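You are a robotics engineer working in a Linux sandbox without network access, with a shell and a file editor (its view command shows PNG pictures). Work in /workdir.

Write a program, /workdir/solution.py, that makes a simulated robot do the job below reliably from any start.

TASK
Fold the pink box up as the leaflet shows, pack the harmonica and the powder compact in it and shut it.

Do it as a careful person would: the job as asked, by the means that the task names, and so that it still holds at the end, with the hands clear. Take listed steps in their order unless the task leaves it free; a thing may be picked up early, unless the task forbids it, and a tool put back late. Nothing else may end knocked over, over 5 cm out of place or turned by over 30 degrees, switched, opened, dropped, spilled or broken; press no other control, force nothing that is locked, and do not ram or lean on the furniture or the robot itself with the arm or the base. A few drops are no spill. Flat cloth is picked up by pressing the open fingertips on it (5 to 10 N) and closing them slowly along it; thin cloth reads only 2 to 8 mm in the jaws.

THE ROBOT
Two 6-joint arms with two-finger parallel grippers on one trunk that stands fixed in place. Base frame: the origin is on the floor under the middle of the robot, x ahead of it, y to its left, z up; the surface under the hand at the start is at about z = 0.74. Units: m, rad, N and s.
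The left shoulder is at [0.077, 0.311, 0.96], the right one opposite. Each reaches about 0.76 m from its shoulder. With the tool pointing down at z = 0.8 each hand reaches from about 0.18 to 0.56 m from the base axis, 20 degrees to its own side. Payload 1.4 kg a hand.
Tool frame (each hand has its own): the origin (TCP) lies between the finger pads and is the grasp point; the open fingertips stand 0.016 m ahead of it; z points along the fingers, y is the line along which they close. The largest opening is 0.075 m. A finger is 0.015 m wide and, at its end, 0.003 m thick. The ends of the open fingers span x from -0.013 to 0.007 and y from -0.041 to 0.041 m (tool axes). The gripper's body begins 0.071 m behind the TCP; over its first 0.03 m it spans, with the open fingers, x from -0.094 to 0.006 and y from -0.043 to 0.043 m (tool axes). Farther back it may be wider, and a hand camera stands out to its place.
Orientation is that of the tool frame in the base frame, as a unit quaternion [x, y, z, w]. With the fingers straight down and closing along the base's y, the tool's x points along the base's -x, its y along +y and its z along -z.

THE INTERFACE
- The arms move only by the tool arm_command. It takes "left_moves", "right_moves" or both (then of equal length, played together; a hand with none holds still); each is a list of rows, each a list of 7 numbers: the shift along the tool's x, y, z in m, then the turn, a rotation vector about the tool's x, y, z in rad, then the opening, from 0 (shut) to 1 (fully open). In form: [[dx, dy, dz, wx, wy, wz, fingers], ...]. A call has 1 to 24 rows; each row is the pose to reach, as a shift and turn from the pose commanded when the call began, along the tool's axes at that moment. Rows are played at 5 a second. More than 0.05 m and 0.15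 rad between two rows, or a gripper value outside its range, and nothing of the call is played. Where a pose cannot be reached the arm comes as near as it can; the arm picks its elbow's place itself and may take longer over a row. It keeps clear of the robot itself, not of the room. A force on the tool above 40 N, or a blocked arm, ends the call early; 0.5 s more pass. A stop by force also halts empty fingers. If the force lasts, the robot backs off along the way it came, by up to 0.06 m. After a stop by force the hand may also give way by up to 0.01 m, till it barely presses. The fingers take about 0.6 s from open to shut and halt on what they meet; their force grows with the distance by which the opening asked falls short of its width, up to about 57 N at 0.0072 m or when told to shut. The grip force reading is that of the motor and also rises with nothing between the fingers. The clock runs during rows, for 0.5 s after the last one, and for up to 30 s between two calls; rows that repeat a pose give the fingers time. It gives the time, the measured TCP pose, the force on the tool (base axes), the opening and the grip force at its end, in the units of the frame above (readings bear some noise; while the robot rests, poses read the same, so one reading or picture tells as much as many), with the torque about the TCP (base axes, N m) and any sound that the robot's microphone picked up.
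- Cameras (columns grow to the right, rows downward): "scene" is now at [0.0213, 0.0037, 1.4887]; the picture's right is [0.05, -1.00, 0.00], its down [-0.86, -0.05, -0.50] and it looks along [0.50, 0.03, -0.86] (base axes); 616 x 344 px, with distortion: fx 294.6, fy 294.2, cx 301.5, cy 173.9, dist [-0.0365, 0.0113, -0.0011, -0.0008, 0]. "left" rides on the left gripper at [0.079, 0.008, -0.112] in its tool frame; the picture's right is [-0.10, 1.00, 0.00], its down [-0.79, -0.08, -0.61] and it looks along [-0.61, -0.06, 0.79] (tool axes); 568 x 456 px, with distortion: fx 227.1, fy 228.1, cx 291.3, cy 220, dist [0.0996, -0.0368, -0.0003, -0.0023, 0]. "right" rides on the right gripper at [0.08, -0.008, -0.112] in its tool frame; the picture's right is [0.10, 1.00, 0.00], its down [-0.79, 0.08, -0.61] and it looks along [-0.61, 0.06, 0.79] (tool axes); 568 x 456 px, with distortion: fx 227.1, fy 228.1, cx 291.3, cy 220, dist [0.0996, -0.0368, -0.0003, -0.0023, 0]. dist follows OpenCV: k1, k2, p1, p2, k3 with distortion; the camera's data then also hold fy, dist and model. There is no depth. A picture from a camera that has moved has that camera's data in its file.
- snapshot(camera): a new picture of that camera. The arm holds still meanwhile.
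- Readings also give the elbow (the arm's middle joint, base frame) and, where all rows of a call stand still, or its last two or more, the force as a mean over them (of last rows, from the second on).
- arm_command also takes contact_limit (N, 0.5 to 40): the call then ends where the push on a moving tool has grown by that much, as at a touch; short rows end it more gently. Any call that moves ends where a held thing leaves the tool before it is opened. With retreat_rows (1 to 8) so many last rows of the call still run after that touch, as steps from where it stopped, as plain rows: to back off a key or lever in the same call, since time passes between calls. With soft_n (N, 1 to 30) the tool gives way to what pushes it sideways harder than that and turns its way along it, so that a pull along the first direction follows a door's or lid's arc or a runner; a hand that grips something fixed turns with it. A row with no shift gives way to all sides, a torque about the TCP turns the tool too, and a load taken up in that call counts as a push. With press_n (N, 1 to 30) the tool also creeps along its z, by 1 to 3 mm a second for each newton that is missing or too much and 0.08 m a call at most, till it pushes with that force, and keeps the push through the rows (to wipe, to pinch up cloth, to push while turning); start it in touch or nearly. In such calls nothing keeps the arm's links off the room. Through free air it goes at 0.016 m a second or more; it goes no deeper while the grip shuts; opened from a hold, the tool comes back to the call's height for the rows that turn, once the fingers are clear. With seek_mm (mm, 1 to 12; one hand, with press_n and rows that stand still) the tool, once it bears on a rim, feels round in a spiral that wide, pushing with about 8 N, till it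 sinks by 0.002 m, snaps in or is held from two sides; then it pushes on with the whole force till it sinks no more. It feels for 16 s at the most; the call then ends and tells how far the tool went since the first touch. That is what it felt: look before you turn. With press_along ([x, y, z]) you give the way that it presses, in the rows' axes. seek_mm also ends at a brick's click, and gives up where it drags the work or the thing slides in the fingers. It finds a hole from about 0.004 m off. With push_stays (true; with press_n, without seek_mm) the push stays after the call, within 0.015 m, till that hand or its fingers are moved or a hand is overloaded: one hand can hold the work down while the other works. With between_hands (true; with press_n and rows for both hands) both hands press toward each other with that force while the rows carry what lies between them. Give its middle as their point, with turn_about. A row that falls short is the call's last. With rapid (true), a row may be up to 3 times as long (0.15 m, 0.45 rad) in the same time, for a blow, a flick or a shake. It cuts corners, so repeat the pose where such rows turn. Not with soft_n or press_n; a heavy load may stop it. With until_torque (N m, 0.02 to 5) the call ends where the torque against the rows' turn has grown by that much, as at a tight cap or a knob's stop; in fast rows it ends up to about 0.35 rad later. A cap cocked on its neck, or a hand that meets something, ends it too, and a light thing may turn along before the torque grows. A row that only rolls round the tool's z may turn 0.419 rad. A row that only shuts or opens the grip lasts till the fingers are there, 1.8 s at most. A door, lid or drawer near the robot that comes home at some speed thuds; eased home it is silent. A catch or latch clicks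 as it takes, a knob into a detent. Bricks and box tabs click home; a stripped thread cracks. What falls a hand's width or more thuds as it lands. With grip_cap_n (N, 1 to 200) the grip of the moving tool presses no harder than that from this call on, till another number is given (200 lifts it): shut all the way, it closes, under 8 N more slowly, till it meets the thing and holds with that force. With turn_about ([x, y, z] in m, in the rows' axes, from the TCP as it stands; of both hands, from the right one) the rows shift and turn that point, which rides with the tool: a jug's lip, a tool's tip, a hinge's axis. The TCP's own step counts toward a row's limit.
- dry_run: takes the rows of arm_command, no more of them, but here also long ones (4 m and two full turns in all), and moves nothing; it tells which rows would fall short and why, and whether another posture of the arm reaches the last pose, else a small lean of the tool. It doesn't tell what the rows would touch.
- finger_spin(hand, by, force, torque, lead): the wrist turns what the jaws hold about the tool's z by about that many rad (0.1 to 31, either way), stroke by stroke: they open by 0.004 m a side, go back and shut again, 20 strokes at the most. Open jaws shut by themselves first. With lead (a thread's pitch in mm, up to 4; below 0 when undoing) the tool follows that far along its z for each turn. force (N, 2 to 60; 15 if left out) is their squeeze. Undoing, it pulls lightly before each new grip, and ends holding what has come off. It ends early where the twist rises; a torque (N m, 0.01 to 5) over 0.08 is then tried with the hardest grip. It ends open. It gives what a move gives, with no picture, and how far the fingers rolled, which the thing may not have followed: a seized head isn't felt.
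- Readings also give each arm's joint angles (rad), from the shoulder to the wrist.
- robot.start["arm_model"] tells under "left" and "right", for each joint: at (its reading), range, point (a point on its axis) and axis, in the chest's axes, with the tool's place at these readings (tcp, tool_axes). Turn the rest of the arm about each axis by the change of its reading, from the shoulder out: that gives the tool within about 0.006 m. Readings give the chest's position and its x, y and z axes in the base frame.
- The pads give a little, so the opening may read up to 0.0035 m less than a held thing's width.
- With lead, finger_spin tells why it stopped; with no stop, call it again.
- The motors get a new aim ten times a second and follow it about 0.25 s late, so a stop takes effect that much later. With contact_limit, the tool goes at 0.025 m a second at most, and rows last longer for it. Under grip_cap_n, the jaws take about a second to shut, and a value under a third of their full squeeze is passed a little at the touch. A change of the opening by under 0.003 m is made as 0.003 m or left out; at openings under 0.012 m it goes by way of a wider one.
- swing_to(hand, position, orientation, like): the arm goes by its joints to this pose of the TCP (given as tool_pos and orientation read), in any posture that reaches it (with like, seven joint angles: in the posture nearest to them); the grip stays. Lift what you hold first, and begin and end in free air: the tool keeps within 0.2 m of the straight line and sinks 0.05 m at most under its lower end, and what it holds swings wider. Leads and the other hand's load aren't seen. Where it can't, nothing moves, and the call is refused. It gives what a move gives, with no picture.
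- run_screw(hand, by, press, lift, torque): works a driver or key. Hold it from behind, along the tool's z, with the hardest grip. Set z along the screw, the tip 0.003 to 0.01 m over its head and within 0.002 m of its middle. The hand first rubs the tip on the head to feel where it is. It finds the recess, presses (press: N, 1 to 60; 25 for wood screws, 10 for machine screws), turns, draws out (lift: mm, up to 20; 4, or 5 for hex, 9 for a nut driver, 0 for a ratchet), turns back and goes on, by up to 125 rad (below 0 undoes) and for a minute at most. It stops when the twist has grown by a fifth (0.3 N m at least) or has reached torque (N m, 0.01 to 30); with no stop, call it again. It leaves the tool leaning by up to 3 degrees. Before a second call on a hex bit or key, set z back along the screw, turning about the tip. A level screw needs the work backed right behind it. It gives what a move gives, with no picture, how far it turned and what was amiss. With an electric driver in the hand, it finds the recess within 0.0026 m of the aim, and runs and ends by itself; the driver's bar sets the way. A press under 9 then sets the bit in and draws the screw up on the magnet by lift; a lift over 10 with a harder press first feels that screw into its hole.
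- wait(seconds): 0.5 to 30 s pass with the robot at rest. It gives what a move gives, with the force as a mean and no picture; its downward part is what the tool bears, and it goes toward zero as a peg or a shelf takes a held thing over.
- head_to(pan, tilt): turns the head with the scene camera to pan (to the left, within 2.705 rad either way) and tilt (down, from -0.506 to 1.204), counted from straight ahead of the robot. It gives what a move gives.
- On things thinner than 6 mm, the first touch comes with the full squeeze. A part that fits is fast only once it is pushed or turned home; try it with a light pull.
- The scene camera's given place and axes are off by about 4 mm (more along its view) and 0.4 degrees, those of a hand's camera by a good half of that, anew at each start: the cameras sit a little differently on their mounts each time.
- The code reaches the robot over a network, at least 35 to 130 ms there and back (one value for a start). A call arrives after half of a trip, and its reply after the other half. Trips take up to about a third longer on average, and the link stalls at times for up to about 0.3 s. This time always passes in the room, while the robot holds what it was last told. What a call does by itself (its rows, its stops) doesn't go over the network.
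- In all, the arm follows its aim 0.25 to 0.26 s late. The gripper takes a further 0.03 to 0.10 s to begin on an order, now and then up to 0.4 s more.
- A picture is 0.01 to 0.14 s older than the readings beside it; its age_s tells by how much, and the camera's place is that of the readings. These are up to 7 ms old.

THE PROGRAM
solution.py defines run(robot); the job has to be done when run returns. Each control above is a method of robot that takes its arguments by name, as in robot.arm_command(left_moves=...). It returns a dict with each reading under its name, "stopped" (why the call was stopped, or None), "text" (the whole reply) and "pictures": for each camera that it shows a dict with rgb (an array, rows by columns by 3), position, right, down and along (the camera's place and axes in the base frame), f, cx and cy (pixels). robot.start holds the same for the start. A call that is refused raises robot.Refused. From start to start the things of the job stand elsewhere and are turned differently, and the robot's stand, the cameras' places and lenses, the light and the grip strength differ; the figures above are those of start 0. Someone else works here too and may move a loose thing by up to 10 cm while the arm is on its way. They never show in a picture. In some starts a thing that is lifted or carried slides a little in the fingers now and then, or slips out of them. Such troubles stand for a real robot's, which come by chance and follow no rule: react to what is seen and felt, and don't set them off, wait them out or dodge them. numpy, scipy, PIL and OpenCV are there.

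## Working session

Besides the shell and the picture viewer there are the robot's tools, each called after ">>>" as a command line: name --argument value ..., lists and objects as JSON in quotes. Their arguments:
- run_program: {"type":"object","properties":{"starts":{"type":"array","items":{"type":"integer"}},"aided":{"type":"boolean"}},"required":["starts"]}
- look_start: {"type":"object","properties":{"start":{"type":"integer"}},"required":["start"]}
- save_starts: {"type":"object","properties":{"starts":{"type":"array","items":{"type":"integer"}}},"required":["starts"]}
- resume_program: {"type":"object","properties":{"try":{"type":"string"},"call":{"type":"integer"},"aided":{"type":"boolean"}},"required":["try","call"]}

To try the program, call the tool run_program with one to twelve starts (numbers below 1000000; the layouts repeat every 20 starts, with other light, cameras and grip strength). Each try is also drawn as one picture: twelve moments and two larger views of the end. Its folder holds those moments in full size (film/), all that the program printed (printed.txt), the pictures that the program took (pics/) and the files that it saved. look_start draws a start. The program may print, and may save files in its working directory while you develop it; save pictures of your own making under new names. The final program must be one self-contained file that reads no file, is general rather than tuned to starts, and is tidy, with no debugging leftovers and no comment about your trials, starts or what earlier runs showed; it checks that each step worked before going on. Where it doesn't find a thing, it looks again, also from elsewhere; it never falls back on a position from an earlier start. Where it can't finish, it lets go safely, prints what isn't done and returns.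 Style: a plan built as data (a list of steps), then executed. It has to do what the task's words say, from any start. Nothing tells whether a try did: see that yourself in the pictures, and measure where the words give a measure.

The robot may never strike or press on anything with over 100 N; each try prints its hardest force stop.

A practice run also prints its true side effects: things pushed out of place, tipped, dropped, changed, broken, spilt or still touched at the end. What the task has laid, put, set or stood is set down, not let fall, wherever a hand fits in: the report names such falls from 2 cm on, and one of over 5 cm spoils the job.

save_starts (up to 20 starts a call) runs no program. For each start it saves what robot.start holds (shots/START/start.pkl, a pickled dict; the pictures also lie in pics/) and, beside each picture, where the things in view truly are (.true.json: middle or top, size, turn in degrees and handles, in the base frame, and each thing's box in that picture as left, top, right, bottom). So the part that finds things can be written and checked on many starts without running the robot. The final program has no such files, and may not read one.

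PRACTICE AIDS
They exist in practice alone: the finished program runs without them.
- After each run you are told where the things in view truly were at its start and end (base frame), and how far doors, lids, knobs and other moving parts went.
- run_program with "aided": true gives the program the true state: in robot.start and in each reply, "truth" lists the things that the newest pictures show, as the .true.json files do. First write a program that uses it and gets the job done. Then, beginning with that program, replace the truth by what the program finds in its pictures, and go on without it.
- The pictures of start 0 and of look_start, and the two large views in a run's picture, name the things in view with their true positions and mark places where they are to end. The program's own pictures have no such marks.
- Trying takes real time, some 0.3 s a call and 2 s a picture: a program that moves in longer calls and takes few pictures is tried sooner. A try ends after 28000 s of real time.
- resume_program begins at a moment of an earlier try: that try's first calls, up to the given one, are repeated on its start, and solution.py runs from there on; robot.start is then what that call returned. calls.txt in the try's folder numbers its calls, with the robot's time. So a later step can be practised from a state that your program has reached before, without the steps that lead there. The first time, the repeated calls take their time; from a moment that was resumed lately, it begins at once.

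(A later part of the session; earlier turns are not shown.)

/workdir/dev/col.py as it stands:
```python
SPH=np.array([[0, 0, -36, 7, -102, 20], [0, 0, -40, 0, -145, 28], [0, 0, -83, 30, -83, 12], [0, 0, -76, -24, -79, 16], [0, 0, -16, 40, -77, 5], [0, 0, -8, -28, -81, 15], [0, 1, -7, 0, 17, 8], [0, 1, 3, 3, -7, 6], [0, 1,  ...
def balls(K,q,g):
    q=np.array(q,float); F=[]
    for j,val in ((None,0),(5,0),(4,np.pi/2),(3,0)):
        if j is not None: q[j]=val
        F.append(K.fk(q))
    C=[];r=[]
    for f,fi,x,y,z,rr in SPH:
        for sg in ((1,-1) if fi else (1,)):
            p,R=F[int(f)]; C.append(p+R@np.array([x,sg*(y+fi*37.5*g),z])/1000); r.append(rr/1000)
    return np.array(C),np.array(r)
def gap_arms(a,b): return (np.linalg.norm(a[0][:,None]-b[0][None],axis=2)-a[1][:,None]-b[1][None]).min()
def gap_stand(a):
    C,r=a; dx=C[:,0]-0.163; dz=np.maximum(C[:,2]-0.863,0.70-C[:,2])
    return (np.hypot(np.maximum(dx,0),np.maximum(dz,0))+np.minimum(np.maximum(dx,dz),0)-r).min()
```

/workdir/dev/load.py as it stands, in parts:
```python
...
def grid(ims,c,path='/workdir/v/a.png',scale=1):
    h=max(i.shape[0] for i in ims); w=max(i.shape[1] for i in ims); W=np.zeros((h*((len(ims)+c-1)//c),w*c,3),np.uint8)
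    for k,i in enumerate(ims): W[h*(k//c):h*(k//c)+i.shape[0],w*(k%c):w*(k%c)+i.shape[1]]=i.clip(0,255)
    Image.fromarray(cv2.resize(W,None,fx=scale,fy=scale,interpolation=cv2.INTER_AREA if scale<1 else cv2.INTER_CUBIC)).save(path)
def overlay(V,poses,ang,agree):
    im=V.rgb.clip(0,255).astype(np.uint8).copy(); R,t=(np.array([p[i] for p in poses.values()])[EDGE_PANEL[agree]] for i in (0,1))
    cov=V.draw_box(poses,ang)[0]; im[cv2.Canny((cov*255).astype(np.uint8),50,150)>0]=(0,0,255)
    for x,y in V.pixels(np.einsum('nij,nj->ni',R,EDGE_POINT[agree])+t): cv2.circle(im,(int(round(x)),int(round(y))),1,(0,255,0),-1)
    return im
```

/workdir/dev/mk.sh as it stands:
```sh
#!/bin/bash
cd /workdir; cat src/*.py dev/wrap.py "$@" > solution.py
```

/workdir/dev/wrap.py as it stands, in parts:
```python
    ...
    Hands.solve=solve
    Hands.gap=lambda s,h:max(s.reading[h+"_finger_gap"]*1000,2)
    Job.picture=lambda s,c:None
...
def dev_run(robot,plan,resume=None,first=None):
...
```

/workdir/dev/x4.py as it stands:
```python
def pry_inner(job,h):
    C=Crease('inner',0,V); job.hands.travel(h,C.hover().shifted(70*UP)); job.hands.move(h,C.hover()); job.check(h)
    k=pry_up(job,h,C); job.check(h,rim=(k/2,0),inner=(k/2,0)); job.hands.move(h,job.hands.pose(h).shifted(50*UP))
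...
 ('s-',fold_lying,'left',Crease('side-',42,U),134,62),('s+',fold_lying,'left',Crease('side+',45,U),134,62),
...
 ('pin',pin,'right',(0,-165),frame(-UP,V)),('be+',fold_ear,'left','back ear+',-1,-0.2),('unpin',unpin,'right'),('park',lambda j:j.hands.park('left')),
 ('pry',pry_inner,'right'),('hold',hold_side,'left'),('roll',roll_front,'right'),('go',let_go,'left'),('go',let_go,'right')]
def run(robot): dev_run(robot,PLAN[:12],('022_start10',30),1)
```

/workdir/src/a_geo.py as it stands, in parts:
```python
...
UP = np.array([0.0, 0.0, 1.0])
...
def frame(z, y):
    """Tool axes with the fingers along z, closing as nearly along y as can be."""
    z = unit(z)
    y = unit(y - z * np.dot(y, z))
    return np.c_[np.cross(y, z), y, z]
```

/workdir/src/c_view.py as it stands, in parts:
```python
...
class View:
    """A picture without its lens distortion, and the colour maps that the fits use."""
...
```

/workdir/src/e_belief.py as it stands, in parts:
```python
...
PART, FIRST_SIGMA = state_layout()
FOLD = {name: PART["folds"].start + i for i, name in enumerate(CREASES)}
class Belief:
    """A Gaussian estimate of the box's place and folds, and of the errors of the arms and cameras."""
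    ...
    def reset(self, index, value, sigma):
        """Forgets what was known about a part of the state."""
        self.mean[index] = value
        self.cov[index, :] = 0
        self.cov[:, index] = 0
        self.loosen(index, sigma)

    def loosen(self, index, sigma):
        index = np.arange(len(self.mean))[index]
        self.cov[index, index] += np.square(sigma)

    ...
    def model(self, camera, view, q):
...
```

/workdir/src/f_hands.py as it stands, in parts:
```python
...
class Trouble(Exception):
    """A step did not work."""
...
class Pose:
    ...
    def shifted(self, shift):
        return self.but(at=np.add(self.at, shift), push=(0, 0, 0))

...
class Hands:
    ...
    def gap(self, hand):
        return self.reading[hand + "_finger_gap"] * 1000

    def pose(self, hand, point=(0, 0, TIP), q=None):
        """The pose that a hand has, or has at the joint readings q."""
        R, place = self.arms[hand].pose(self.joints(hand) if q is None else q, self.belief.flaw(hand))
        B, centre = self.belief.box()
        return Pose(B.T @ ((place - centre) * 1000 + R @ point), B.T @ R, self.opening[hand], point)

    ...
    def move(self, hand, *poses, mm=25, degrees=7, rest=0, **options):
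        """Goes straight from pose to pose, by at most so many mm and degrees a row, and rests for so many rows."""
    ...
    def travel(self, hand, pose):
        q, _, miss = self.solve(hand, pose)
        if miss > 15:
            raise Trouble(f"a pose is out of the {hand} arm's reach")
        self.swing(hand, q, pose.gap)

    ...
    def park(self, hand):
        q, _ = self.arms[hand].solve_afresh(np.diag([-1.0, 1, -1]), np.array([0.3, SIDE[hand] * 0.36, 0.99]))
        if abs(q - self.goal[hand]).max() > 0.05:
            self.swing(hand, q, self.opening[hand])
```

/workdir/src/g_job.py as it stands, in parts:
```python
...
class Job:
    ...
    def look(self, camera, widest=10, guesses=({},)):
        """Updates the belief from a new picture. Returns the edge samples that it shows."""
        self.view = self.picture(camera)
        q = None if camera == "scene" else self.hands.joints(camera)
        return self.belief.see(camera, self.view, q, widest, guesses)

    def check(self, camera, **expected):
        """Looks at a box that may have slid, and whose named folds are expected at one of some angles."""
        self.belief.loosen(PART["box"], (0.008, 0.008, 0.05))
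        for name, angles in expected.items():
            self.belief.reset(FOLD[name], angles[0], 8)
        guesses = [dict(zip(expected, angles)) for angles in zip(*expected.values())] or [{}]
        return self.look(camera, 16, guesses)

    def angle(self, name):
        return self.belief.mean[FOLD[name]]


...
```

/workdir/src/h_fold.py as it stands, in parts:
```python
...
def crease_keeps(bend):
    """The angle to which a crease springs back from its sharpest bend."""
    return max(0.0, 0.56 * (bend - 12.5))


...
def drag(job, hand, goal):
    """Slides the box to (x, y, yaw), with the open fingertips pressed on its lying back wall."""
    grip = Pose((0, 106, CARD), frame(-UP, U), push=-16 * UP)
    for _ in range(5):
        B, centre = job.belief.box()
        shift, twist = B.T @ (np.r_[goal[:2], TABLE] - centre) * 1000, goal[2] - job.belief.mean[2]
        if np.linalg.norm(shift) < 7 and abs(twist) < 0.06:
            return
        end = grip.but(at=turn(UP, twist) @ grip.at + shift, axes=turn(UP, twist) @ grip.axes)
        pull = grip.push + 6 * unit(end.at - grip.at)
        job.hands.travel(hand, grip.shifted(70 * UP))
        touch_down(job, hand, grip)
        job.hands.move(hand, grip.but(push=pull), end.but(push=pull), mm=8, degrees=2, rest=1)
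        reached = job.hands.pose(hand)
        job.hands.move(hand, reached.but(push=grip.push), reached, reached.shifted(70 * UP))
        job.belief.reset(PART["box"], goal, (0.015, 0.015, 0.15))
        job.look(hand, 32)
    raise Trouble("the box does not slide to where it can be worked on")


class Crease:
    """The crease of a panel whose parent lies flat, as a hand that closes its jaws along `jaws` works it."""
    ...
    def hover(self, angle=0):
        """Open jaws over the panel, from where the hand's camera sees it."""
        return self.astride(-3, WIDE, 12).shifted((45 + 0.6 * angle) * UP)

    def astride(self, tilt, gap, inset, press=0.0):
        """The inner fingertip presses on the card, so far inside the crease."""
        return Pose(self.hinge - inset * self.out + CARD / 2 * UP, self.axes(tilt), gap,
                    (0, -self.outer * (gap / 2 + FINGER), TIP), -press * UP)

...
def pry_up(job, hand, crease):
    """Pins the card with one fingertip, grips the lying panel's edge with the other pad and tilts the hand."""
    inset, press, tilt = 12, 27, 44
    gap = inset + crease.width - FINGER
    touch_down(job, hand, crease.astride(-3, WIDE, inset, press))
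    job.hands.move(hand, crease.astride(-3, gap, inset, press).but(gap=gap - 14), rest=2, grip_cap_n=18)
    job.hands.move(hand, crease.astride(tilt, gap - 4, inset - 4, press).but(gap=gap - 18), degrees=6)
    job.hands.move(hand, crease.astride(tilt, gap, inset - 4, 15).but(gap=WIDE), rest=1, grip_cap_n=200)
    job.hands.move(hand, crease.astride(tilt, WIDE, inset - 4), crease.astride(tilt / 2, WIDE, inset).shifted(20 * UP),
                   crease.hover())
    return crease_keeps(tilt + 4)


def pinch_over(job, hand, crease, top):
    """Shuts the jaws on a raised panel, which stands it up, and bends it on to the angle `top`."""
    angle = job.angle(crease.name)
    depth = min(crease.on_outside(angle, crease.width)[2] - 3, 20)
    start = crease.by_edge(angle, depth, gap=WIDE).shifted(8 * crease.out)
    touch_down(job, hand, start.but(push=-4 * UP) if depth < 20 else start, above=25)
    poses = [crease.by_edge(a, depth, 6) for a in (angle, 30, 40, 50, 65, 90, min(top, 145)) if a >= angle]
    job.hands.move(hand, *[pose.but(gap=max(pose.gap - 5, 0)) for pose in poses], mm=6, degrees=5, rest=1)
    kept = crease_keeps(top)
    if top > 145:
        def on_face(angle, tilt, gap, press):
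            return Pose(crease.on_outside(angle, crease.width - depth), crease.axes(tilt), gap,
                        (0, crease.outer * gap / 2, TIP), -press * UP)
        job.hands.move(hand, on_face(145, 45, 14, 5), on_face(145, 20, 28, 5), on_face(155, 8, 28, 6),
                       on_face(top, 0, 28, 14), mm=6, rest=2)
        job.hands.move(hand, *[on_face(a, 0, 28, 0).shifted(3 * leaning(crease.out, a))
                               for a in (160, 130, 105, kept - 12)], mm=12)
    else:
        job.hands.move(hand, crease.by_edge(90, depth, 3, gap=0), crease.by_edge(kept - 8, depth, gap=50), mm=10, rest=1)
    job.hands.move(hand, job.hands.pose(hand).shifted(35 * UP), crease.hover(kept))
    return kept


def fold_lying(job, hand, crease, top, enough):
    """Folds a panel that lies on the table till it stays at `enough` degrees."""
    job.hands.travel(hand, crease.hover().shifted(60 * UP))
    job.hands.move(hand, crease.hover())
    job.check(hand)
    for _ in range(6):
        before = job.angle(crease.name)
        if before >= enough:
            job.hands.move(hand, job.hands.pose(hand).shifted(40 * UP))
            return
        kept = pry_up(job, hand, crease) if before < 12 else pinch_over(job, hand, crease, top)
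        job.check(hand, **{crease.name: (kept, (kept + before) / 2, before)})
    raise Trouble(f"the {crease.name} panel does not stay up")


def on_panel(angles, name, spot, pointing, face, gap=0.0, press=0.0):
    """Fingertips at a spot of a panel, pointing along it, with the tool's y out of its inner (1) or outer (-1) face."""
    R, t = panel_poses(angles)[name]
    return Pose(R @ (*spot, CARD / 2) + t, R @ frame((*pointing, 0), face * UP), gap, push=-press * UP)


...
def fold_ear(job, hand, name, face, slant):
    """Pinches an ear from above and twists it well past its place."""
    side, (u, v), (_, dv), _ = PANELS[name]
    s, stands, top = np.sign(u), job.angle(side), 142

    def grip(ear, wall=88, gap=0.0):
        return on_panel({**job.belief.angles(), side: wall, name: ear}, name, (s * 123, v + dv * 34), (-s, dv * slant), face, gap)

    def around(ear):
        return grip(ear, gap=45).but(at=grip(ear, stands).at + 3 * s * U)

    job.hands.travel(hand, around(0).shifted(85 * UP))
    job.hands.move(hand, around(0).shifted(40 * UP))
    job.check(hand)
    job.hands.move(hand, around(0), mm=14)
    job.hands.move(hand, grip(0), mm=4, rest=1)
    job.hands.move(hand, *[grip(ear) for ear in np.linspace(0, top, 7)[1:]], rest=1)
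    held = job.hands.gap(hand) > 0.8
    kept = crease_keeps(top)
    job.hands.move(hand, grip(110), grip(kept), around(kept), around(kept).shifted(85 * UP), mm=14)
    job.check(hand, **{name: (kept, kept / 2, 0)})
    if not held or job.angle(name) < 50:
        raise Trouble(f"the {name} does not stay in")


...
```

>>> resume_program --try "022_start10" --call 30 --aided true

```text
start 10: the program ran to its end; ended at 61 s after 9 calls; force stops 0; side effects: parcel box back is still touched; picture: runs/030_start10/film.png
truly, at the start (base frame, m): pink box middle [0.351, 0.054, 0.741], turned 23.0 degrees; harmonica middle [0.589, 0.187, 0.749], turned -7.0 degrees; pink box inside top [0.35, 0.056, 0.743], turned 23.0 degrees; powder compact middle [0.608, -0.156, 0.748], turned -63.0 degrees; cedar ring middle [0.335, 0.505, 0.79], turned -81.0 degrees; folded orange t-shirt middle [0.336, 0.51, 0.771], turned -89.0 degrees; folded red t-shirt middle [0.335, 0.502, 0.75], turned -91.0 degrees; pink box left front ear middle [0.29, -0.084, 0.741], turned to -0.0 degrees (shut 90.0, open 0.0); pink box wall top middle [0.406, -0.074, 0.741], turned to -0.0 degrees (shut 90.0, open 0.0); pink box inner wall middle [0.419, -0.104, 0.741], turned to -0.0 degrees (shut 90.0, open 0.0); pink box front wall middle [0.393, -0.044, 0.741], turned to -0.0 degrees (shut 90.0, open 0.0); pink box left side middle [0.249, 0.01, 0.741], turned to -0.0 degrees (shut 90.0, open 0.0); pink box right front ear middle [0.494, 0.004, 0.741], turned to -0.0 degrees (shut 90.0, open 0.0); pink box lid flap middle [0.232, 0.333, 0.741], turned to 0.0 degrees (shut 90.0, open 0.0); pink box left back ear middle [0.209, 0.105, 0.741], turned to 0.0 degrees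 (shut 90.0, open 0.0); blue shorts middle [0.571, 0.48, 0.775], its own corners (two of the hem, then the upper outer ends) [[0.522, 0.496, 0.745], [0.564, 0.38, 0.745], [0.605, 0.428, 0.745], [0.602, 0.473, 0.745]], the middle of its top edge [0.665, 0.509, 0.749], 26% lying open
truly, at the end (base frame, m): pink box middle [0.367, 0.028, 0.741], turned 21.0 degrees; harmonica middle [0.589, 0.187, 0.749], turned -7.0 degrees; pink box inside top [0.366, 0.03, 0.743], turned 21.0 degrees; powder compact middle [0.608, -0.156, 0.748], turned -63.0 degrees; pink box back wall middle [0.329, 0.127, 0.741], turned to 0.0 degrees (shut 90.0, open 0.0); pink box lid middle [0.292, 0.221, 0.741], turned to -0.0 degrees (shut 90.0, open 0.0); pink box right back ear middle [0.433, 0.164, 0.742], turned to 0.6 degrees (shut 90.0, open 0.0); pink box left back ear middle [0.226, 0.084, 0.742], turned to 0.3 degrees (shut 90.0, open 0.0); pink box right lid wing middle [0.383, 0.26, 0.742], turned to 0.3 degrees (shut 90.0, open 0.0); pink box left lid wing middle [0.198, 0.189, 0.742], turned to 0.1 degrees (shut 90.0, open 0.0); pink box right side middle [0.471, 0.068, 0.742], turned to 0.4 degrees (shut 90.0, open 0.0); pink box left side middle [0.263, -0.012, 0.742], turned to 0.3 degrees (shut 90.0, open 0.0); pink box lid flap middle [0.257, 0.311, 0.742], turned to 0.0 degrees (shut 90.0, open 0.0); pink box front wall middle [0.405, -0.071, 0.742], turned to -0.0 degrees (shut 90.0, open 0.0); cedar block middle [0.295, -0.435, 0.779], turned -73.0 degrees; brush middle [0.37, -0.435, 0.784], turned -88.0 degrees
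truly, parts that move: pink box left front ear turns from 90 (shut) to 0 (open) degrees: -0 at the start, -0 to -0 on the way, -0 at the end; pink box wall top turns from 90 (shut) to 0 (open) degrees: -0 at the start, -0 to -0 on the way, -0 at the end; pink box inner wall turns from 90 (shut) to 0 (open) degrees: -0 at the start, -0 to -0 on the way, -0 at the end; pink box front wall turns from 90 (shut) to 0 (open) degrees: -0 at the start, -0 to -0 on the way, -0 at the end; pink box left side turns from 90 (shut) to 0 (open) degrees: -0 at the start, -0 to 0.3 on the way, 0.3 at the end; pink box right front ear turns from 90 (shut) to 0 (open) degrees: -0 at the start, -0 to -0 on the way, -0 at the end; pink box lid flap turns from 90 (shut) to 0 (open) degrees: 0 at the start, 0 to 0 on the way, 0 at the end; pink box left back ear turns from 90 (shut) to 0 (open) degrees: 0 at the start, 0 to 0.3 on the way, 0.3 at the end
== 0 t @30 t=47.9
== 1 drag @30 t=47.9
[  1.   -5.9 -16. ]
#32  l at [ -1.4 104.7  13.2] off [-1.4 -1.3 -1.8] F [ 1.4 -2.2  0.3] gap 75.0 g0
#33  l at [ -1.7 104.7   2.8] off [-1.7 -1.3 -0.2] F [ 0.2 -1.5 14.4] gap 74.7 g0
#34  l at [ -2.9 102.4   2.5] off [-2.9 -3.6 -0.5] F [-1.4  5.2 15. ] gap 74.7 g0
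   z [ -0.3  -0.5 -57.3] T [ 0.2 -1.7 -0.2]
#35  l at [ -2.5 102.    2.7] off [-4.   4.6 -0.3] F [-1.2  7.1 17.2] gap 74.7 g0
   z [ -0.5   0.8 -57.3] T [ 2.  -3.7  1.4]
#36  l at [-1.1 97.5  2.6] off [-3.9  8.6 -0.4] F [-3.3  8.7 16.1] gap 74.7 g0
   z [ -0.4   1.8 -57.3] T [ 1.6 -3.2  1.1]
#37  l at [ 1.2 88.3  2.6] off [-3.1  8.  -0.4] F [-2.1  8.2 15.5] gap 75.0 g0
   z [ -0.3   1.4 -57.3] T [0.7 0.2 0.4]
#38  l at [ 4.2 77.9  2.5] off [-1.5  6.2 -0.5] F [-3.4 11.3 17. ] gap 75.0 g0
   z [ -0.3   1.  -57.3] T [-0.2 -1.9  1.4]
#39  l at [ 5.8 69.5  2.6] off [-1.4  6.4 -0.4] F [-2.7 12.1 17.7] gap 75.0 g0
   z [ -0.2   0.9 -57.3] T [-0.3 -0.9  0.4]
== end @39 t=60.5
```

```bash
cd /workdir; sed -i 's/frame(-UP, U), push=-16 \* UP)/frame(-UP, U), push=-9 * UP)/; s/pull = grip.push + 6 \* unit/pull = grip.push + 5.5 * unit/; s/end.but(push=pull), mm=8, degrees=2/end.but(push=pull), mm=6, degrees=2/' src/h_fold.py; dev/mk.sh dev/x4.py
```

```text
(no output)
```

>>> resume_program --try "022_start10" --call 30 --aided true

```text
start 10: the program ran to its end; ended at 229 s after 93 calls; force stops 0; side effects: parcel box lid is still touched; picture: runs/031_start10/film.png
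truly, at the start (base frame, m): pink box middle [0.351, 0.054, 0.741], turned 23.0 degrees; harmonica middle [0.589, 0.187, 0.749], turned -7.0 degrees; pink box inside top [0.35, 0.056, 0.743], turned 23.0 degrees; powder compact middle [0.608, -0.156, 0.748], turned -63.0 degrees; cedar ring middle [0.335, 0.505, 0.79], turned -81.0 degrees; folded orange t-shirt middle [0.336, 0.51, 0.771], turned -89.0 degrees; folded red t-shirt middle [0.335, 0.502, 0.75], turned -91.0 degrees; pink box left front ear middle [0.29, -0.084, 0.741], turned to -0.0 degrees (shut 90.0, open 0.0); pink box wall top middle [0.406, -0.074, 0.741], turned to -0.0 degrees (shut 90.0, open 0.0); pink box inner wall middle [0.419, -0.104, 0.741], turned to -0.0 degrees (shut 90.0, open 0.0); pink box front wall middle [0.393, -0.044, 0.741], turned to -0.0 degrees (shut 90.0, open 0.0); pink box left side middle [0.249, 0.01, 0.741], turned to -0.0 degrees (shut 90.0, open 0.0); pink box right front ear middle [0.494, 0.004, 0.741], turned to -0.0 degrees (shut 90.0, open 0.0); pink box lid flap middle [0.232, 0.333, 0.741], turned to 0.0 degrees (shut 90.0, open 0.0); pink box left back ear middle [0.209, 0.105, 0.741], turned to 0.0 degrees (shut 90.0, open 0.0); blue shorts middle [0.571, 0.48, 0.775], its own corners (two of the hem, then the upper outer ends) [[0.522, 0.496, 0.745], [0.564, 0.38, 0.745], [0.605, 0.428, 0.745], [0.602, 0.473, 0.745]], the middle of its top edge [0.665, 0.509, 0.749], 26% lying open
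truly, at the end (base frame, m): pink box middle [0.376, 0.017, 0.742], turned 21.0 degrees; harmonica middle [0.589, 0.187, 0.749], turned -7.0 degrees; pink box inside top [0.375, 0.019, 0.743], turned 21.0 degrees; powder compact middle [0.608, -0.156, 0.748], turned -63.0 degrees; pink box lid flap middle [0.266, 0.3, 0.742], turned to 0.2 degrees (shut 90.0, open 0.0); pink box lid middle [0.301, 0.211, 0.741], turned to 0.6 degrees (shut 90.0, open 0.0); pink box right lid wing middle [0.392, 0.25, 0.742], turned to 1.2 degrees (shut 90.0, open 0.0); pink box left back ear middle [0.284, 0.069, 0.78], turned to 74.1 degrees (shut 90.0, open 0.0); pink box left side middle [0.289, -0.016, 0.769], turned to 67.3 degrees (shut 90.0, open 0.0); pink box left lid wing middle [0.207, 0.178, 0.742], turned to 0.1 degrees (shut 90.0, open 0.0); pink box back wall middle [0.337, 0.116, 0.742], turned to -0.8 degrees (shut 90.0, open 0.0); pink box right back ear middle [0.425, 0.146, 0.77], turned to -0.1 degrees (shut 90.0, open 0.0); pink box left front ear middle [0.343, -0.082, 0.78], turned to 74.7 degrees (shut 90.0, open 0.0); pink box right side middle [0.462, 0.051, 0.769], turned to 68.3 degrees (shut 90.0, open 0.0); folded red t-shirt middle [0.335, 0.502, 0.75], turned -91.0 degrees; cedar ring middle [0.335, 0.505, 0.79], turned -81.0 degrees
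truly, parts that move: pink box left front ear turns from 90 (shut) to 0 (open) degrees: -0 at the start, -0 to 141.5 on the way, 74.7 at the end; pink box wall top turns from 90 (shut) to 0 (open) degrees: -0 at the start, -0.1 to -0 on the way, -0 at the end; pink box inner wall turns from 90 (shut) to 0 (open) degrees: -0 at the start, -0.1 to -0 on the way, -0 at the end; pink box front wall turns from 90 (shut) to 0 (open) degrees: -0 at the start, -0 to 0.9 on the way, 0.4 at the end; pink box left side turns from 90 (shut) to 0 (open) degrees: -0 at the start, -0 to 126.6 on the way, 67.3 at the end; pink box right front ear turns from 90 (shut) to 0 (open) degrees: -0 at the start, -0.1 to 141.9 on the way, 74.8 at the end; pink box lid flap turns from 90 (shut) to 0 (open) degrees: 0 at the start, 0 to 0.2 on the way, 0.2 at the end; pink box left back ear turns from 90 (shut) to 0 (open) degrees: 0 at the start, -2.4 to 140.6 on the way, 74.1 at the end
== 1 drag @30 t=47.9
#36 l(244, 407) box(372,21,22) err[-0.6 -7.6 -0.7]
== 2 s- @36 t=58.7
#39 l(187, 301) box(372,21,22) err[-0.4 -7.  -0.4]
#46 l(142, 304) box(372,20,22) err[-1.3 -7.5 -0.6] s-=19/1
#53 l(119, 287) box(369,19,22) err[ 6.4 -9.5 -0.9] s-=31/12
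#60 l(65, 219) REJECTED box(366,17,21) err[ 9.4 -7.5  0.1] s-=46/20
#67 l(144, 235) box(383,23,21) err[-1.2 -6.6  0.3] s-=67/70
== 3 s+ @68 t=115.4
#71 l(216, 306) box(383,23,21) err[ 1.8 -5.1  0.1]
#78 l(153, 318) box(384,23,22) err[-0.9 -5.6 -0.5] s+=18/4
#85 l(134, 225) box(381,22,22) err[-0.1 -6.  -0.4] s+=31/30 s-=66/70
#91 l(120, 207) box(379,19,22) err[ 1.6 -6.2 -0.4] s+=68/71 s-=66/70
== 4 pin @92 t=160.0
== 5 fe+ @95 t=167.5
#98 r(107, 257) box(379,19,22) err[ 1.3 -3.1 -0.3]
#104 r(105, 136) box(381,19,22) err[ 2.9 -5.3 -0.2] fe+=75/73
== 6 fe- @104 t=186.6
#107 r(103, 145) box(381,19,22) err[-1.2 -4.1  0.5] s-=65/70
#113 r(172, 251) box(380,18,22) err[ 0.1 -4.5  0.1] fe-=75/73 s-=67/70
== 7 be- @113 t=206.4
#117 r(82, 153) box(380,18,22) err[-0.5 -2.5  0.1]
#123 r(214, 301) box(376,17,21) err[ 3.  -3.7  0.1] be-=74/1
FAILED in be- Trouble('the back ear- does not stay in')
```

```bash
cd /workdir; cat >> dev/load.py <<'E'
TRUE={'side+':'right side','side-':'left side','front ear+':'right front ear','front ear-':'left front ear','back ear+':'right back ear','back ear-':'left back ear','front':'front wall','rim':'wall top','inner':'inner wall','back':'back wall','lid':'lid','flap':'lid flap','wing+':'right lid wing','wing-':'left lid wing'}
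def looks(run):
    d=glob.glob(f'/workdir/runs/{run}*')[0]; S=pickle.load(open(sorted(glob.glob(d+'/state_*.pkl'))[0],'rb'))
    L={l['n']:l for l in pickle.load(open(d+'/looks.pkl','rb'))}
    for l in L.values(): l['true']={n:t['now'] for t in l['truth'] for n,tn in TRUE.items() if t['name']=='pink box '+tn}
    return Belief(S['start']),L
E
cat > /tmp/t7.py <<'E'
exec(open('/workdir/dev/load.py').read())
b,L=looks('031'); ims=[]
for n in (46,78,123,60):
    l=L[n]; Vw=View(l['pic']); st=l['mean']; P,a=b.model(l['camera'],Vw,l['q'])(st); ims.append(overlay(Vw,P,a,l['agree'])[:380]); print(n,l['guesses'])
grid(ims,2)
E
python3 /tmp/t7.py
```

```text
46 [{'side-': 19.880000000000003}, {'side-': 9.939919950431944}, {'side-': -0.00016009913611371486}]
78 [{'side+': 19.880000000000003}, {'side+': 9.940067321353371}, {'side+': 0.00013464270673931448}]
123 [{'back ear-': 72.52000000000001}, {'back ear-': 36.260000000000005}, {'back ear-': 0}]
60 [{'side-': 19.880000000000003}, {'side-': 15.75938322331966}, {'side-': 11.638766446639318}]
```

View /workdir/v/a.png

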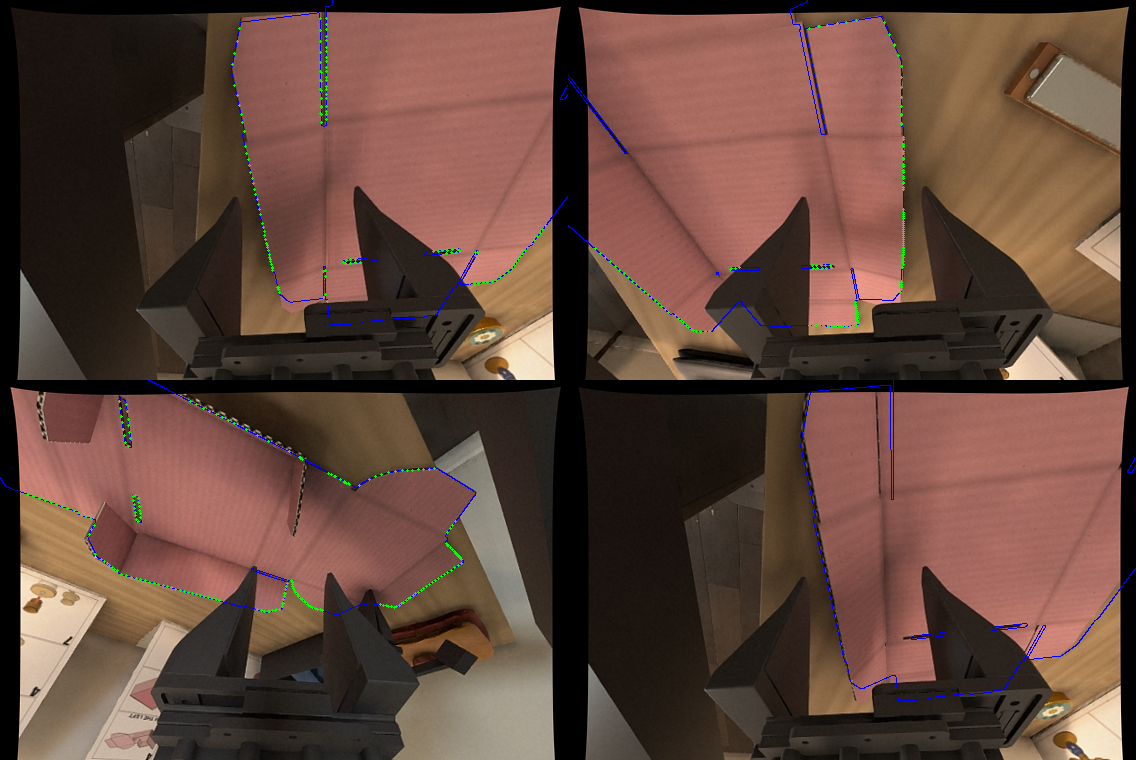

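```bash
cd /workdir; python3 - <<'E'
s=open('src/g_job.py').read()
a=s.index("    def check(self"); b=s.index("    def angle(self")
s=s[:a]+'''    def expect(self, name, angle, sigma=3):
        self.belief.reset(FOLD[name], angle, sigma)

    def check(self, camera):
        """Looks at a box that may have slid a little."""
        self.belief.loosen(PART["box"], (0.008, 0.008, 0.05))
        return self.look(camera, 16)

'''+s[b:]
open('src/g_job.py','w').write(s)
s=open('src/h_fold.py').read()
s=s.replace('''degrees=6)
    job.hands.move(hand, crease.astride(tilt, gap, inset - 4, 15)''','''degrees=6)
    held = job.hands.gap(hand) > gap - 14
    job.hands.move(hand, crease.astride(tilt, gap, inset - 4, 15)''')
s=s.replace('''    return crease_keeps(tilt + 4)
''','''    job.expect(crease.name, crease_keeps(tilt + 2) if held else 5, 3 if held else 6)
    return held
''')
s=s.replace('''    kept = crease_keeps(top)
    if top > 145:''','''    held, kept = job.hands.gap(hand) > 0.8, crease_keeps(top)
    if top > 145:''')
s=s.replace('''crease.hover(kept))
    return kept''','''crease.hover(kept))
    job.expect(crease.name, kept if held else angle, 3 if held else 10)
    return held''')
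a=s.index("def fold_lying"); b=s.index("def on_panel")
s=s[:a]+'''def fold_lying(job, hand, crease, top):
    """Folds a panel that lies on the table: pries it up, then bends it to the angle `top`."""
    job.hands.travel(hand, crease.hover().shifted(60 * UP))
    job.hands.move(hand, crease.hover())
    job.check(hand)
    raised = False
    for _ in range(6):
        folded = raised and pinch_over(job, hand, crease, top)
        raised = not raised and pry_up(job, hand, crease)
        job.check(hand)
        if folded:
            job.hands.move(hand, job.hands.pose(hand).shifted(40 * UP))
            return
    raise Trouble(f"the {crease.name} panel does not stay up")


'''+s[b:]
s=s.replace('''    job.check(hand, **{name: (kept, kept / 2, 0)})
    if not held or job.angle(name) < 50:
        raise Trouble(f"the {name} does not stay in")''','''    if not held:
        raise Trouble(f"the {name} slipped from the jaws")
    job.expect(name, kept)
    job.check(hand)''').replace("0.56 * (bend - 12.5)","0.57 * (bend - 12.5)")
open('src/h_fold.py','w').write(s)
E
cat > dev/x4.py <<'E'
def pry_inner(job,h):
    C=Crease('inner',0,V); job.hands.travel(h,C.hover().shifted(70*UP)); job.hands.move(h,C.hover()); job.check(h)
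    print(pry_up(job,h,C)); job.expect('rim',9,5); job.expect('inner',9,5); job.check(h); job.hands.move(h,job.hands.pose(h).shifted(50*UP))
PLAN=[("find",find_box),('drag',drag,'left',(0.370,0.01,np.radians(20))),
 ('s-',fold_lying,'left',Crease('side-',42,U),134),('s+',fold_lying,'left',Crease('side+',45,U),134),
 ('pin',pin,'left',(45,262),frame(-UP,V)),('fe+',fold_ear,'right','front ear+',1,-0.3),('fe-',fold_ear,'right','front ear-',1,-0.2),('be-',fold_ear,'right','back ear-',-1,0.27),('unpin',unpin,'left'),
 ('pin',pin,'right',(0,-165),frame(-UP,V)),('be+',fold_ear,'left','back ear+',-1,-0.2),('unpin',unpin,'right'),('park',lambda j:j.hands.park('left')),
 ('pry',pry_inner,'right'),('hold',hold_side,'left'),('roll',roll_front,'right'),('go',let_go,'left'),('go',let_go,'right')]
def run(robot): dev_run(robot,PLAN[:15],('031_start10',113),7)
E
dev/mk.sh dev/x4.py; sed -i 's/dev_run(robot,PLAN\[:15\]/dev_run(robot,PLAN[:15]/' dev/x4.py; OMP_NUM_THREADS=1 python3 dev/feas.py 376,10,21 v
```

```text
     fe+ 2 8 r [ 126. -107.   90.] [-0.03, 0.29, -0.96] [0.48, 1.32, 0.23, 1.51, 1.28, -1.45]
False
(376.0, 10.0, 21.0) s- T-99 | s+ T-99 | fe+ m-8 | be- s-14
```

>>> resume_program --try "031_start10" --call 113 --aided true

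```text
start 10: the program ran to its end; ended at 291 s after 43 calls; force stops 0; side effects: parcel box right side is still touched; picture: runs/032_start10/film.png
truly, at the start (base frame, m): pink box middle [0.351, 0.054, 0.741], turned 23.0 degrees; harmonica middle [0.589, 0.187, 0.749], turned -7.0 degrees; pink box inside top [0.35, 0.056, 0.743], turned 23.0 degrees; powder compact middle [0.608, -0.156, 0.748], turned -63.0 degrees; cedar ring middle [0.335, 0.505, 0.79], turned -81.0 degrees; folded orange t-shirt middle [0.336, 0.51, 0.771], turned -89.0 degrees; folded red t-shirt middle [0.335, 0.502, 0.75], turned -91.0 degrees; pink box left front ear middle [0.29, -0.084, 0.741], turned to -0.0 degrees (shut 90.0, open 0.0); pink box wall top middle [0.406, -0.074, 0.741], turned to -0.0 degrees (shut 90.0, open 0.0); pink box inner wall middle [0.419, -0.104, 0.741], turned to -0.0 degrees (shut 90.0, open 0.0); pink box front wall middle [0.393, -0.044, 0.741], turned to -0.0 degrees (shut 90.0, open 0.0); pink box left side middle [0.249, 0.01, 0.741], turned to -0.0 degrees (shut 90.0, open 0.0); pink box right front ear middle [0.494, 0.004, 0.741], turned to -0.0 degrees (shut 90.0, open 0.0); pink box lid flap middle [0.232, 0.333, 0.741], turned to 0.0 degrees (shut 90.0, open 0.0); pink box left back ear middle [0.209, 0.105, 0.741], turned to 0.0 degrees (shut 90.0, open 0.0); blue shorts middle [0.571, 0.48, 0.775], its own corners (two of the hem, then the upper outer ends) [[0.522, 0.496, 0.745], [0.564, 0.38, 0.745], [0.605, 0.428, 0.745], [0.602, 0.473, 0.745]], the middle of its top edge [0.665, 0.509, 0.749], 26% lying open
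truly, at the end (base frame, m): pink box middle [0.377, 0.029, 0.741], turned 22.0 degrees; harmonica middle [0.589, 0.187, 0.749], turned -7.0 degrees; pink box inside top [0.377, 0.03, 0.743], turned 22.0 degrees; powder compact middle [0.608, -0.156, 0.748], turned -63.0 degrees; pink box right side middle [0.455, 0.061, 0.771], turned to 85.9 degrees (shut 90.0, open 0.0); pink box right back ear middle [0.398, 0.125, 0.773], turned to 74.8 degrees (shut 90.0, open 0.0); pink box inner wall middle [0.442, -0.128, 0.751], turned to 16.9 degrees (shut 90.0, open 0.0); pink box wall top middle [0.43, -0.1, 0.742], turned to 1.2 degrees (shut 90.0, open 0.0); pink box right front ear middle [0.459, -0.025, 0.773], turned to 74.7 degrees (shut 90.0, open 0.0); pink box back wall middle [0.337, 0.127, 0.741], turned to 0.1 degrees (shut 90.0, open 0.0); pink box front wall middle [0.418, -0.069, 0.742], turned to 0.3 degrees (shut 90.0, open 0.0); pink box left front ear middle [0.346, -0.072, 0.78], turned to 74.3 degrees (shut 90.0, open 0.0); pink box left back ear middle [0.284, 0.079, 0.78], turned to 73.2 degrees (shut 90.0, open 0.0); pink box right lid wing middle [0.389, 0.262, 0.742], turned to 1.2 degrees (shut 90.0, open 0.0); pink box left side middle [0.291, -0.007, 0.769], turned to 66.4 degrees (shut 90.0, open 0.0); pink box lid middle [0.298, 0.22, 0.742], turned to -0.1 degrees (shut 90.0, open 0.0)
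truly, parts that move: pink box left front ear turns from 90 (shut) to 0 (open) degrees: -0 at the start, -0 to 141.5 on the way, 74.3 at the end; pink box wall top turns from 90 (shut) to 0 (open) degrees: -0 at the start, -0.4 to 6.6 on the way, 1.2 at the end; pink box inner wall turns from 90 (shut) to 0 (open) degrees: -0 at the start, -0.1 to 43.7 on the way, 16.9 at the end; pink box front wall turns from 90 (shut) to 0 (open) degrees: -0 at the start, -1.2 to 0.9 on the way, 0.3 at the end; pink box left side turns from 90 (shut) to 0 (open) degrees: -0 at the start, -0 to 126.6 on the way, 66.4 at the end; pink box right front ear turns from 90 (shut) to 0 (open) degrees: -0 at the start, -0.1 to 141.9 on the way, 74.7 at the end; pink box lid flap turns from 90 (shut) to 0 (open) degrees: 0 at the start, 0 to 0.2 on the way, 0.2 at the end; pink box left back ear turns from 90 (shut) to 0 (open) degrees: 0 at the start, -2.4 to 140.2 on the way, 73.2 at the end
== 7 be- @113 t=206.4
#117 r(83, 155) box(380,18,22) err[-0.5 -2.5  0.1]
#123 r(205, 273) box(376,17,21) err[ 3.2 -3.2  0.1] be-=74/74
== 8 unpin @123 t=228.7
== 9 pin @125 t=233.0
== 10 be+ @128 t=239.1
#131 l(120, 206) box(376,17,21) err[ 0.3 -6.4 -0.3]
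#137 l(140, 166) box(379,19,20) err[ 2.5 -5.   0.3] be+=76/74
== 11 unpin @137 t=257.9
== 12 park @139 t=262.6
== 13 pry @140 t=264.9
#143 r(127, 178) box(378,19,20) err[-0.4 -3.   0.6]
True
#150 r(96, 154) box(376,30,22) err[ 1.8 -7.1  0.2] inner=17/12 rim=1/12 s+=59/71
== 14 hold @151 t=281.8
== end @156 t=290.9
```

```bash
cd /workdir; sed -i 's/    Hands.gap=lambda s,h:max(s.reading\[h+"_finger_gap"\]\*1000,2)/    Hands.gap=lambda s,h:s.reading[h+"_finger_gap"]*1000+9/' dev/wrap.py; sed -i "s/PLAN\[:15\],('031_start10',113),7/PLAN[:16],('032_start10',156),15/" dev/x4.py; dev/mk.sh dev/x4.py
```

```text
(no output)
```

>>> resume_program --try "032_start10" --call 156 --aided true

```text
start 10: the program ran to its end; ended at 315 s after 24 calls; force stops 0; side effects: parcel box right side is still touched; picture: runs/033_start10/film.png
truly, at the start (base frame, m): pink box middle [0.351, 0.054, 0.741], turned 23.0 degrees; harmonica middle [0.589, 0.187, 0.749], turned -7.0 degrees; pink box inside top [0.35, 0.056, 0.743], turned 23.0 degrees; powder compact middle [0.608, -0.156, 0.748], turned -63.0 degrees; cedar ring middle [0.335, 0.505, 0.79], turned -81.0 degrees; folded orange t-shirt middle [0.336, 0.51, 0.771], turned -89.0 degrees; folded red t-shirt middle [0.335, 0.502, 0.75], turned -91.0 degrees; pink box left front ear middle [0.29, -0.084, 0.741], turned to -0.0 degrees (shut 90.0, open 0.0); pink box wall top middle [0.406, -0.074, 0.741], turned to -0.0 degrees (shut 90.0, open 0.0); pink box inner wall middle [0.419, -0.104, 0.741], turned to -0.0 degrees (shut 90.0, open 0.0); pink box front wall middle [0.393, -0.044, 0.741], turned to -0.0 degrees (shut 90.0, open 0.0); pink box left side middle [0.249, 0.01,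 0.741], turned to -0.0 degrees (shut 90.0, open 0.0); pink box right front ear middle [0.494, 0.004, 0.741], turned to -0.0 degrees (shut 90.0, open 0.0); pink box lid flap middle [0.232, 0.333, 0.741], turned to 0.0 degrees (shut 90.0, open 0.0); pink box left back ear middle [0.209, 0.105, 0.741], turned to 0.0 degrees (shut 90.0, open 0.0); blue shorts middle [0.571, 0.48, 0.775], its own corners (two of the hem, then the upper outer ends) [[0.522, 0.496, 0.745], [0.564, 0.38, 0.745], [0.605, 0.428, 0.745], [0.602, 0.473, 0.745]], the middle of its top edge [0.665, 0.509, 0.749], 26% lying open
truly, at the end (base frame, m): pink box middle [0.377, 0.029, 0.741], turned 22.0 degrees; harmonica middle [0.589, 0.187, 0.749], turned -7.0 degrees; pink box inside top [0.377, 0.031, 0.743], turned 22.0 degrees; powder compact middle [0.608, -0.156, 0.748], turned -63.0 degrees; pink box right side middle [0.454, 0.061, 0.771], turned to 86.1 degrees (shut 90.0, open 0.0); pink box front wall middle [0.418, -0.069, 0.742], turned to -0.0 degrees (shut 90.0, open 0.0); pink box left front ear middle [0.346, -0.072, 0.78], turned to 74.2 degrees (shut 90.0, open 0.0); pink box right back ear middle [0.397, 0.125, 0.773], turned to 74.8 degrees (shut 90.0, open 0.0); pink box wall top middle [0.43, -0.1, 0.742], turned to 2.0 degrees (shut 90.0, open 0.0); pink box inner wall middle [0.442, -0.128, 0.751], turned to 17.3 degrees (shut 90.0, open 0.0); pink box left side middle [0.291, -0.007, 0.769], turned to 66.4 degrees (shut 90.0, open 0.0); pink box back wall middle [0.337, 0.127, 0.742], turned to 0.1 degrees (shut 90.0, open 0.0); pink box left back ear middle [0.284, 0.079, 0.78], turned to 73.2 degrees (shut 90.0, open 0.0); pink box right lid wing middle [0.389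, 0.262, 0.742], turned to 1.1 degrees (shut 90.0, open 0.0); pink box lid middle [0.298, 0.221, 0.742], turned to -0.1 degrees (shut 90.0, open 0.0); pink box left lid wing middle [0.205, 0.186, 0.742], turned to 0.5 degrees (shut 90.0, open 0.0)
truly, parts that move: pink box left front ear turns from 90 (shut) to 0 (open) degrees: -0 at the start, -0 to 74.8 on the way, 74.2 at the end; pink box wall top turns from 90 (shut) to 0 (open) degrees: -0 at the start, -0.4 to 11.5 on the way, 2 at the end; pink box inner wall turns from 90 (shut) to 0 (open) degrees: -0 at the start, -0 to 43.7 on the way, 17.3 at the end; pink box front wall turns from 90 (shut) to 0 (open) degrees: -0 at the start, -1.2 to 5.4 on the way, -0 at the end; pink box left side turns from 90 (shut) to 0 (open) degrees: -0 at the start, -0 to 87.7 on the way, 66.4 at the end; pink box right front ear turns from 90 (shut) to 0 (open) degrees: -0 at the start, -0 to 129.1 on the way, 74.7 at the end; pink box lid flap turns from 90 (shut) to 0 (open) degrees: 0 at the start, 0 to 0.2 on the way, 0.2 at the end; pink box left back ear turns from 90 (shut) to 0 (open) degrees: 0 at the start, -1.3 to 140.2 on the way, 73.2 at the end
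== 15 roll @156 t=290.9
#160 roll r at [ -16.4 -184.4   37.8] off [ -1.4 -10.4  -2.1] F [ 7.  -8.5 -1.7] gap 0.0 g38
#161 roll r at [ -16.6 -172.7   57.7] off [-1.6 -8.8 -1.7] F [ 2.5 -5.1 -1.4] gap 0.0 g38
#162  box(377,29,22) s+=86 inner=35 rim=12 front=5
#163 roll r at [ -15.2 -148.1   77.2] off [-0.2 -2.2 -2.8] F [ 4.9 -2.5 -1.7] gap 0.0 g38
#164 roll r at [ -17.  -122.8   94.1] off [-2.   0.5 -1.1] F [ 4.5 -2.2 -0.5] gap 29.5 g0
#165  box(377,29,22) inner=17 rim=2 front=-0
#166 roll r at [-16.7 -88.5 104.8] off [-1.7 -0.1 -0.8] F [-1.4 -0.1 -0.2] gap 75.0 g0
#167 roll r at [-15.1 -53.3 101.9] off [-0.1 -1.2 -1.5] F [ 4.5 -1.7 -0.6] gap 75.0 g0
#168  box(377,29,22)
#169 roll r at [-15.6 -37.2  88.3] off [-0.6 -0.6 -0.7] F [ 7.2 -0.7 -2.2] gap 75.0 g0
#170 roll r at [-16.1 -30.5  72.4] off [-1.1 -0.4 -2. ] F [-1.3 -1.2 -1.5] gap 66.0 g0
#171  box(377,29,22)
#172 roll r at [-14.9 -28.6  59. ] off [0.1 0.  0.4] F [-7.9 -1.5  1.1] gap 51.7 g0
#173 roll r at [-15.1 -32.5  42.7] off [-0.1  0.1 -0.7] F [-0.7 -0.3 -0.5] gap 45.7 g0
#174  box(377,29,22)
#175 roll r at [-16.4 -41.5  29.9] off [-1.4 -0.3 -0.6] F [-7.5 -2.6  0.5] gap 36.7 g0
#176 roll r at [-15.8 -51.6  22.3] off [-0.8  2.   1. ] F [-0.1  0.1  0.6] gap 24.8 g0
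#177  box(377,29,22)
#178 roll r at [-14.4 -68.3  19.4] off [ 0.6 -0.3  1.4] F [0.9 0.4 2.8] gap 9.2 g0
#179 squeeze r at [-14.9 -68.4  19.5] off [ 0.1 -0.4  1.5] F [-1.3  0.4  1.3] gap 0.0 g36
#180  box(377,29,22)
== end @180 t=314.4
```

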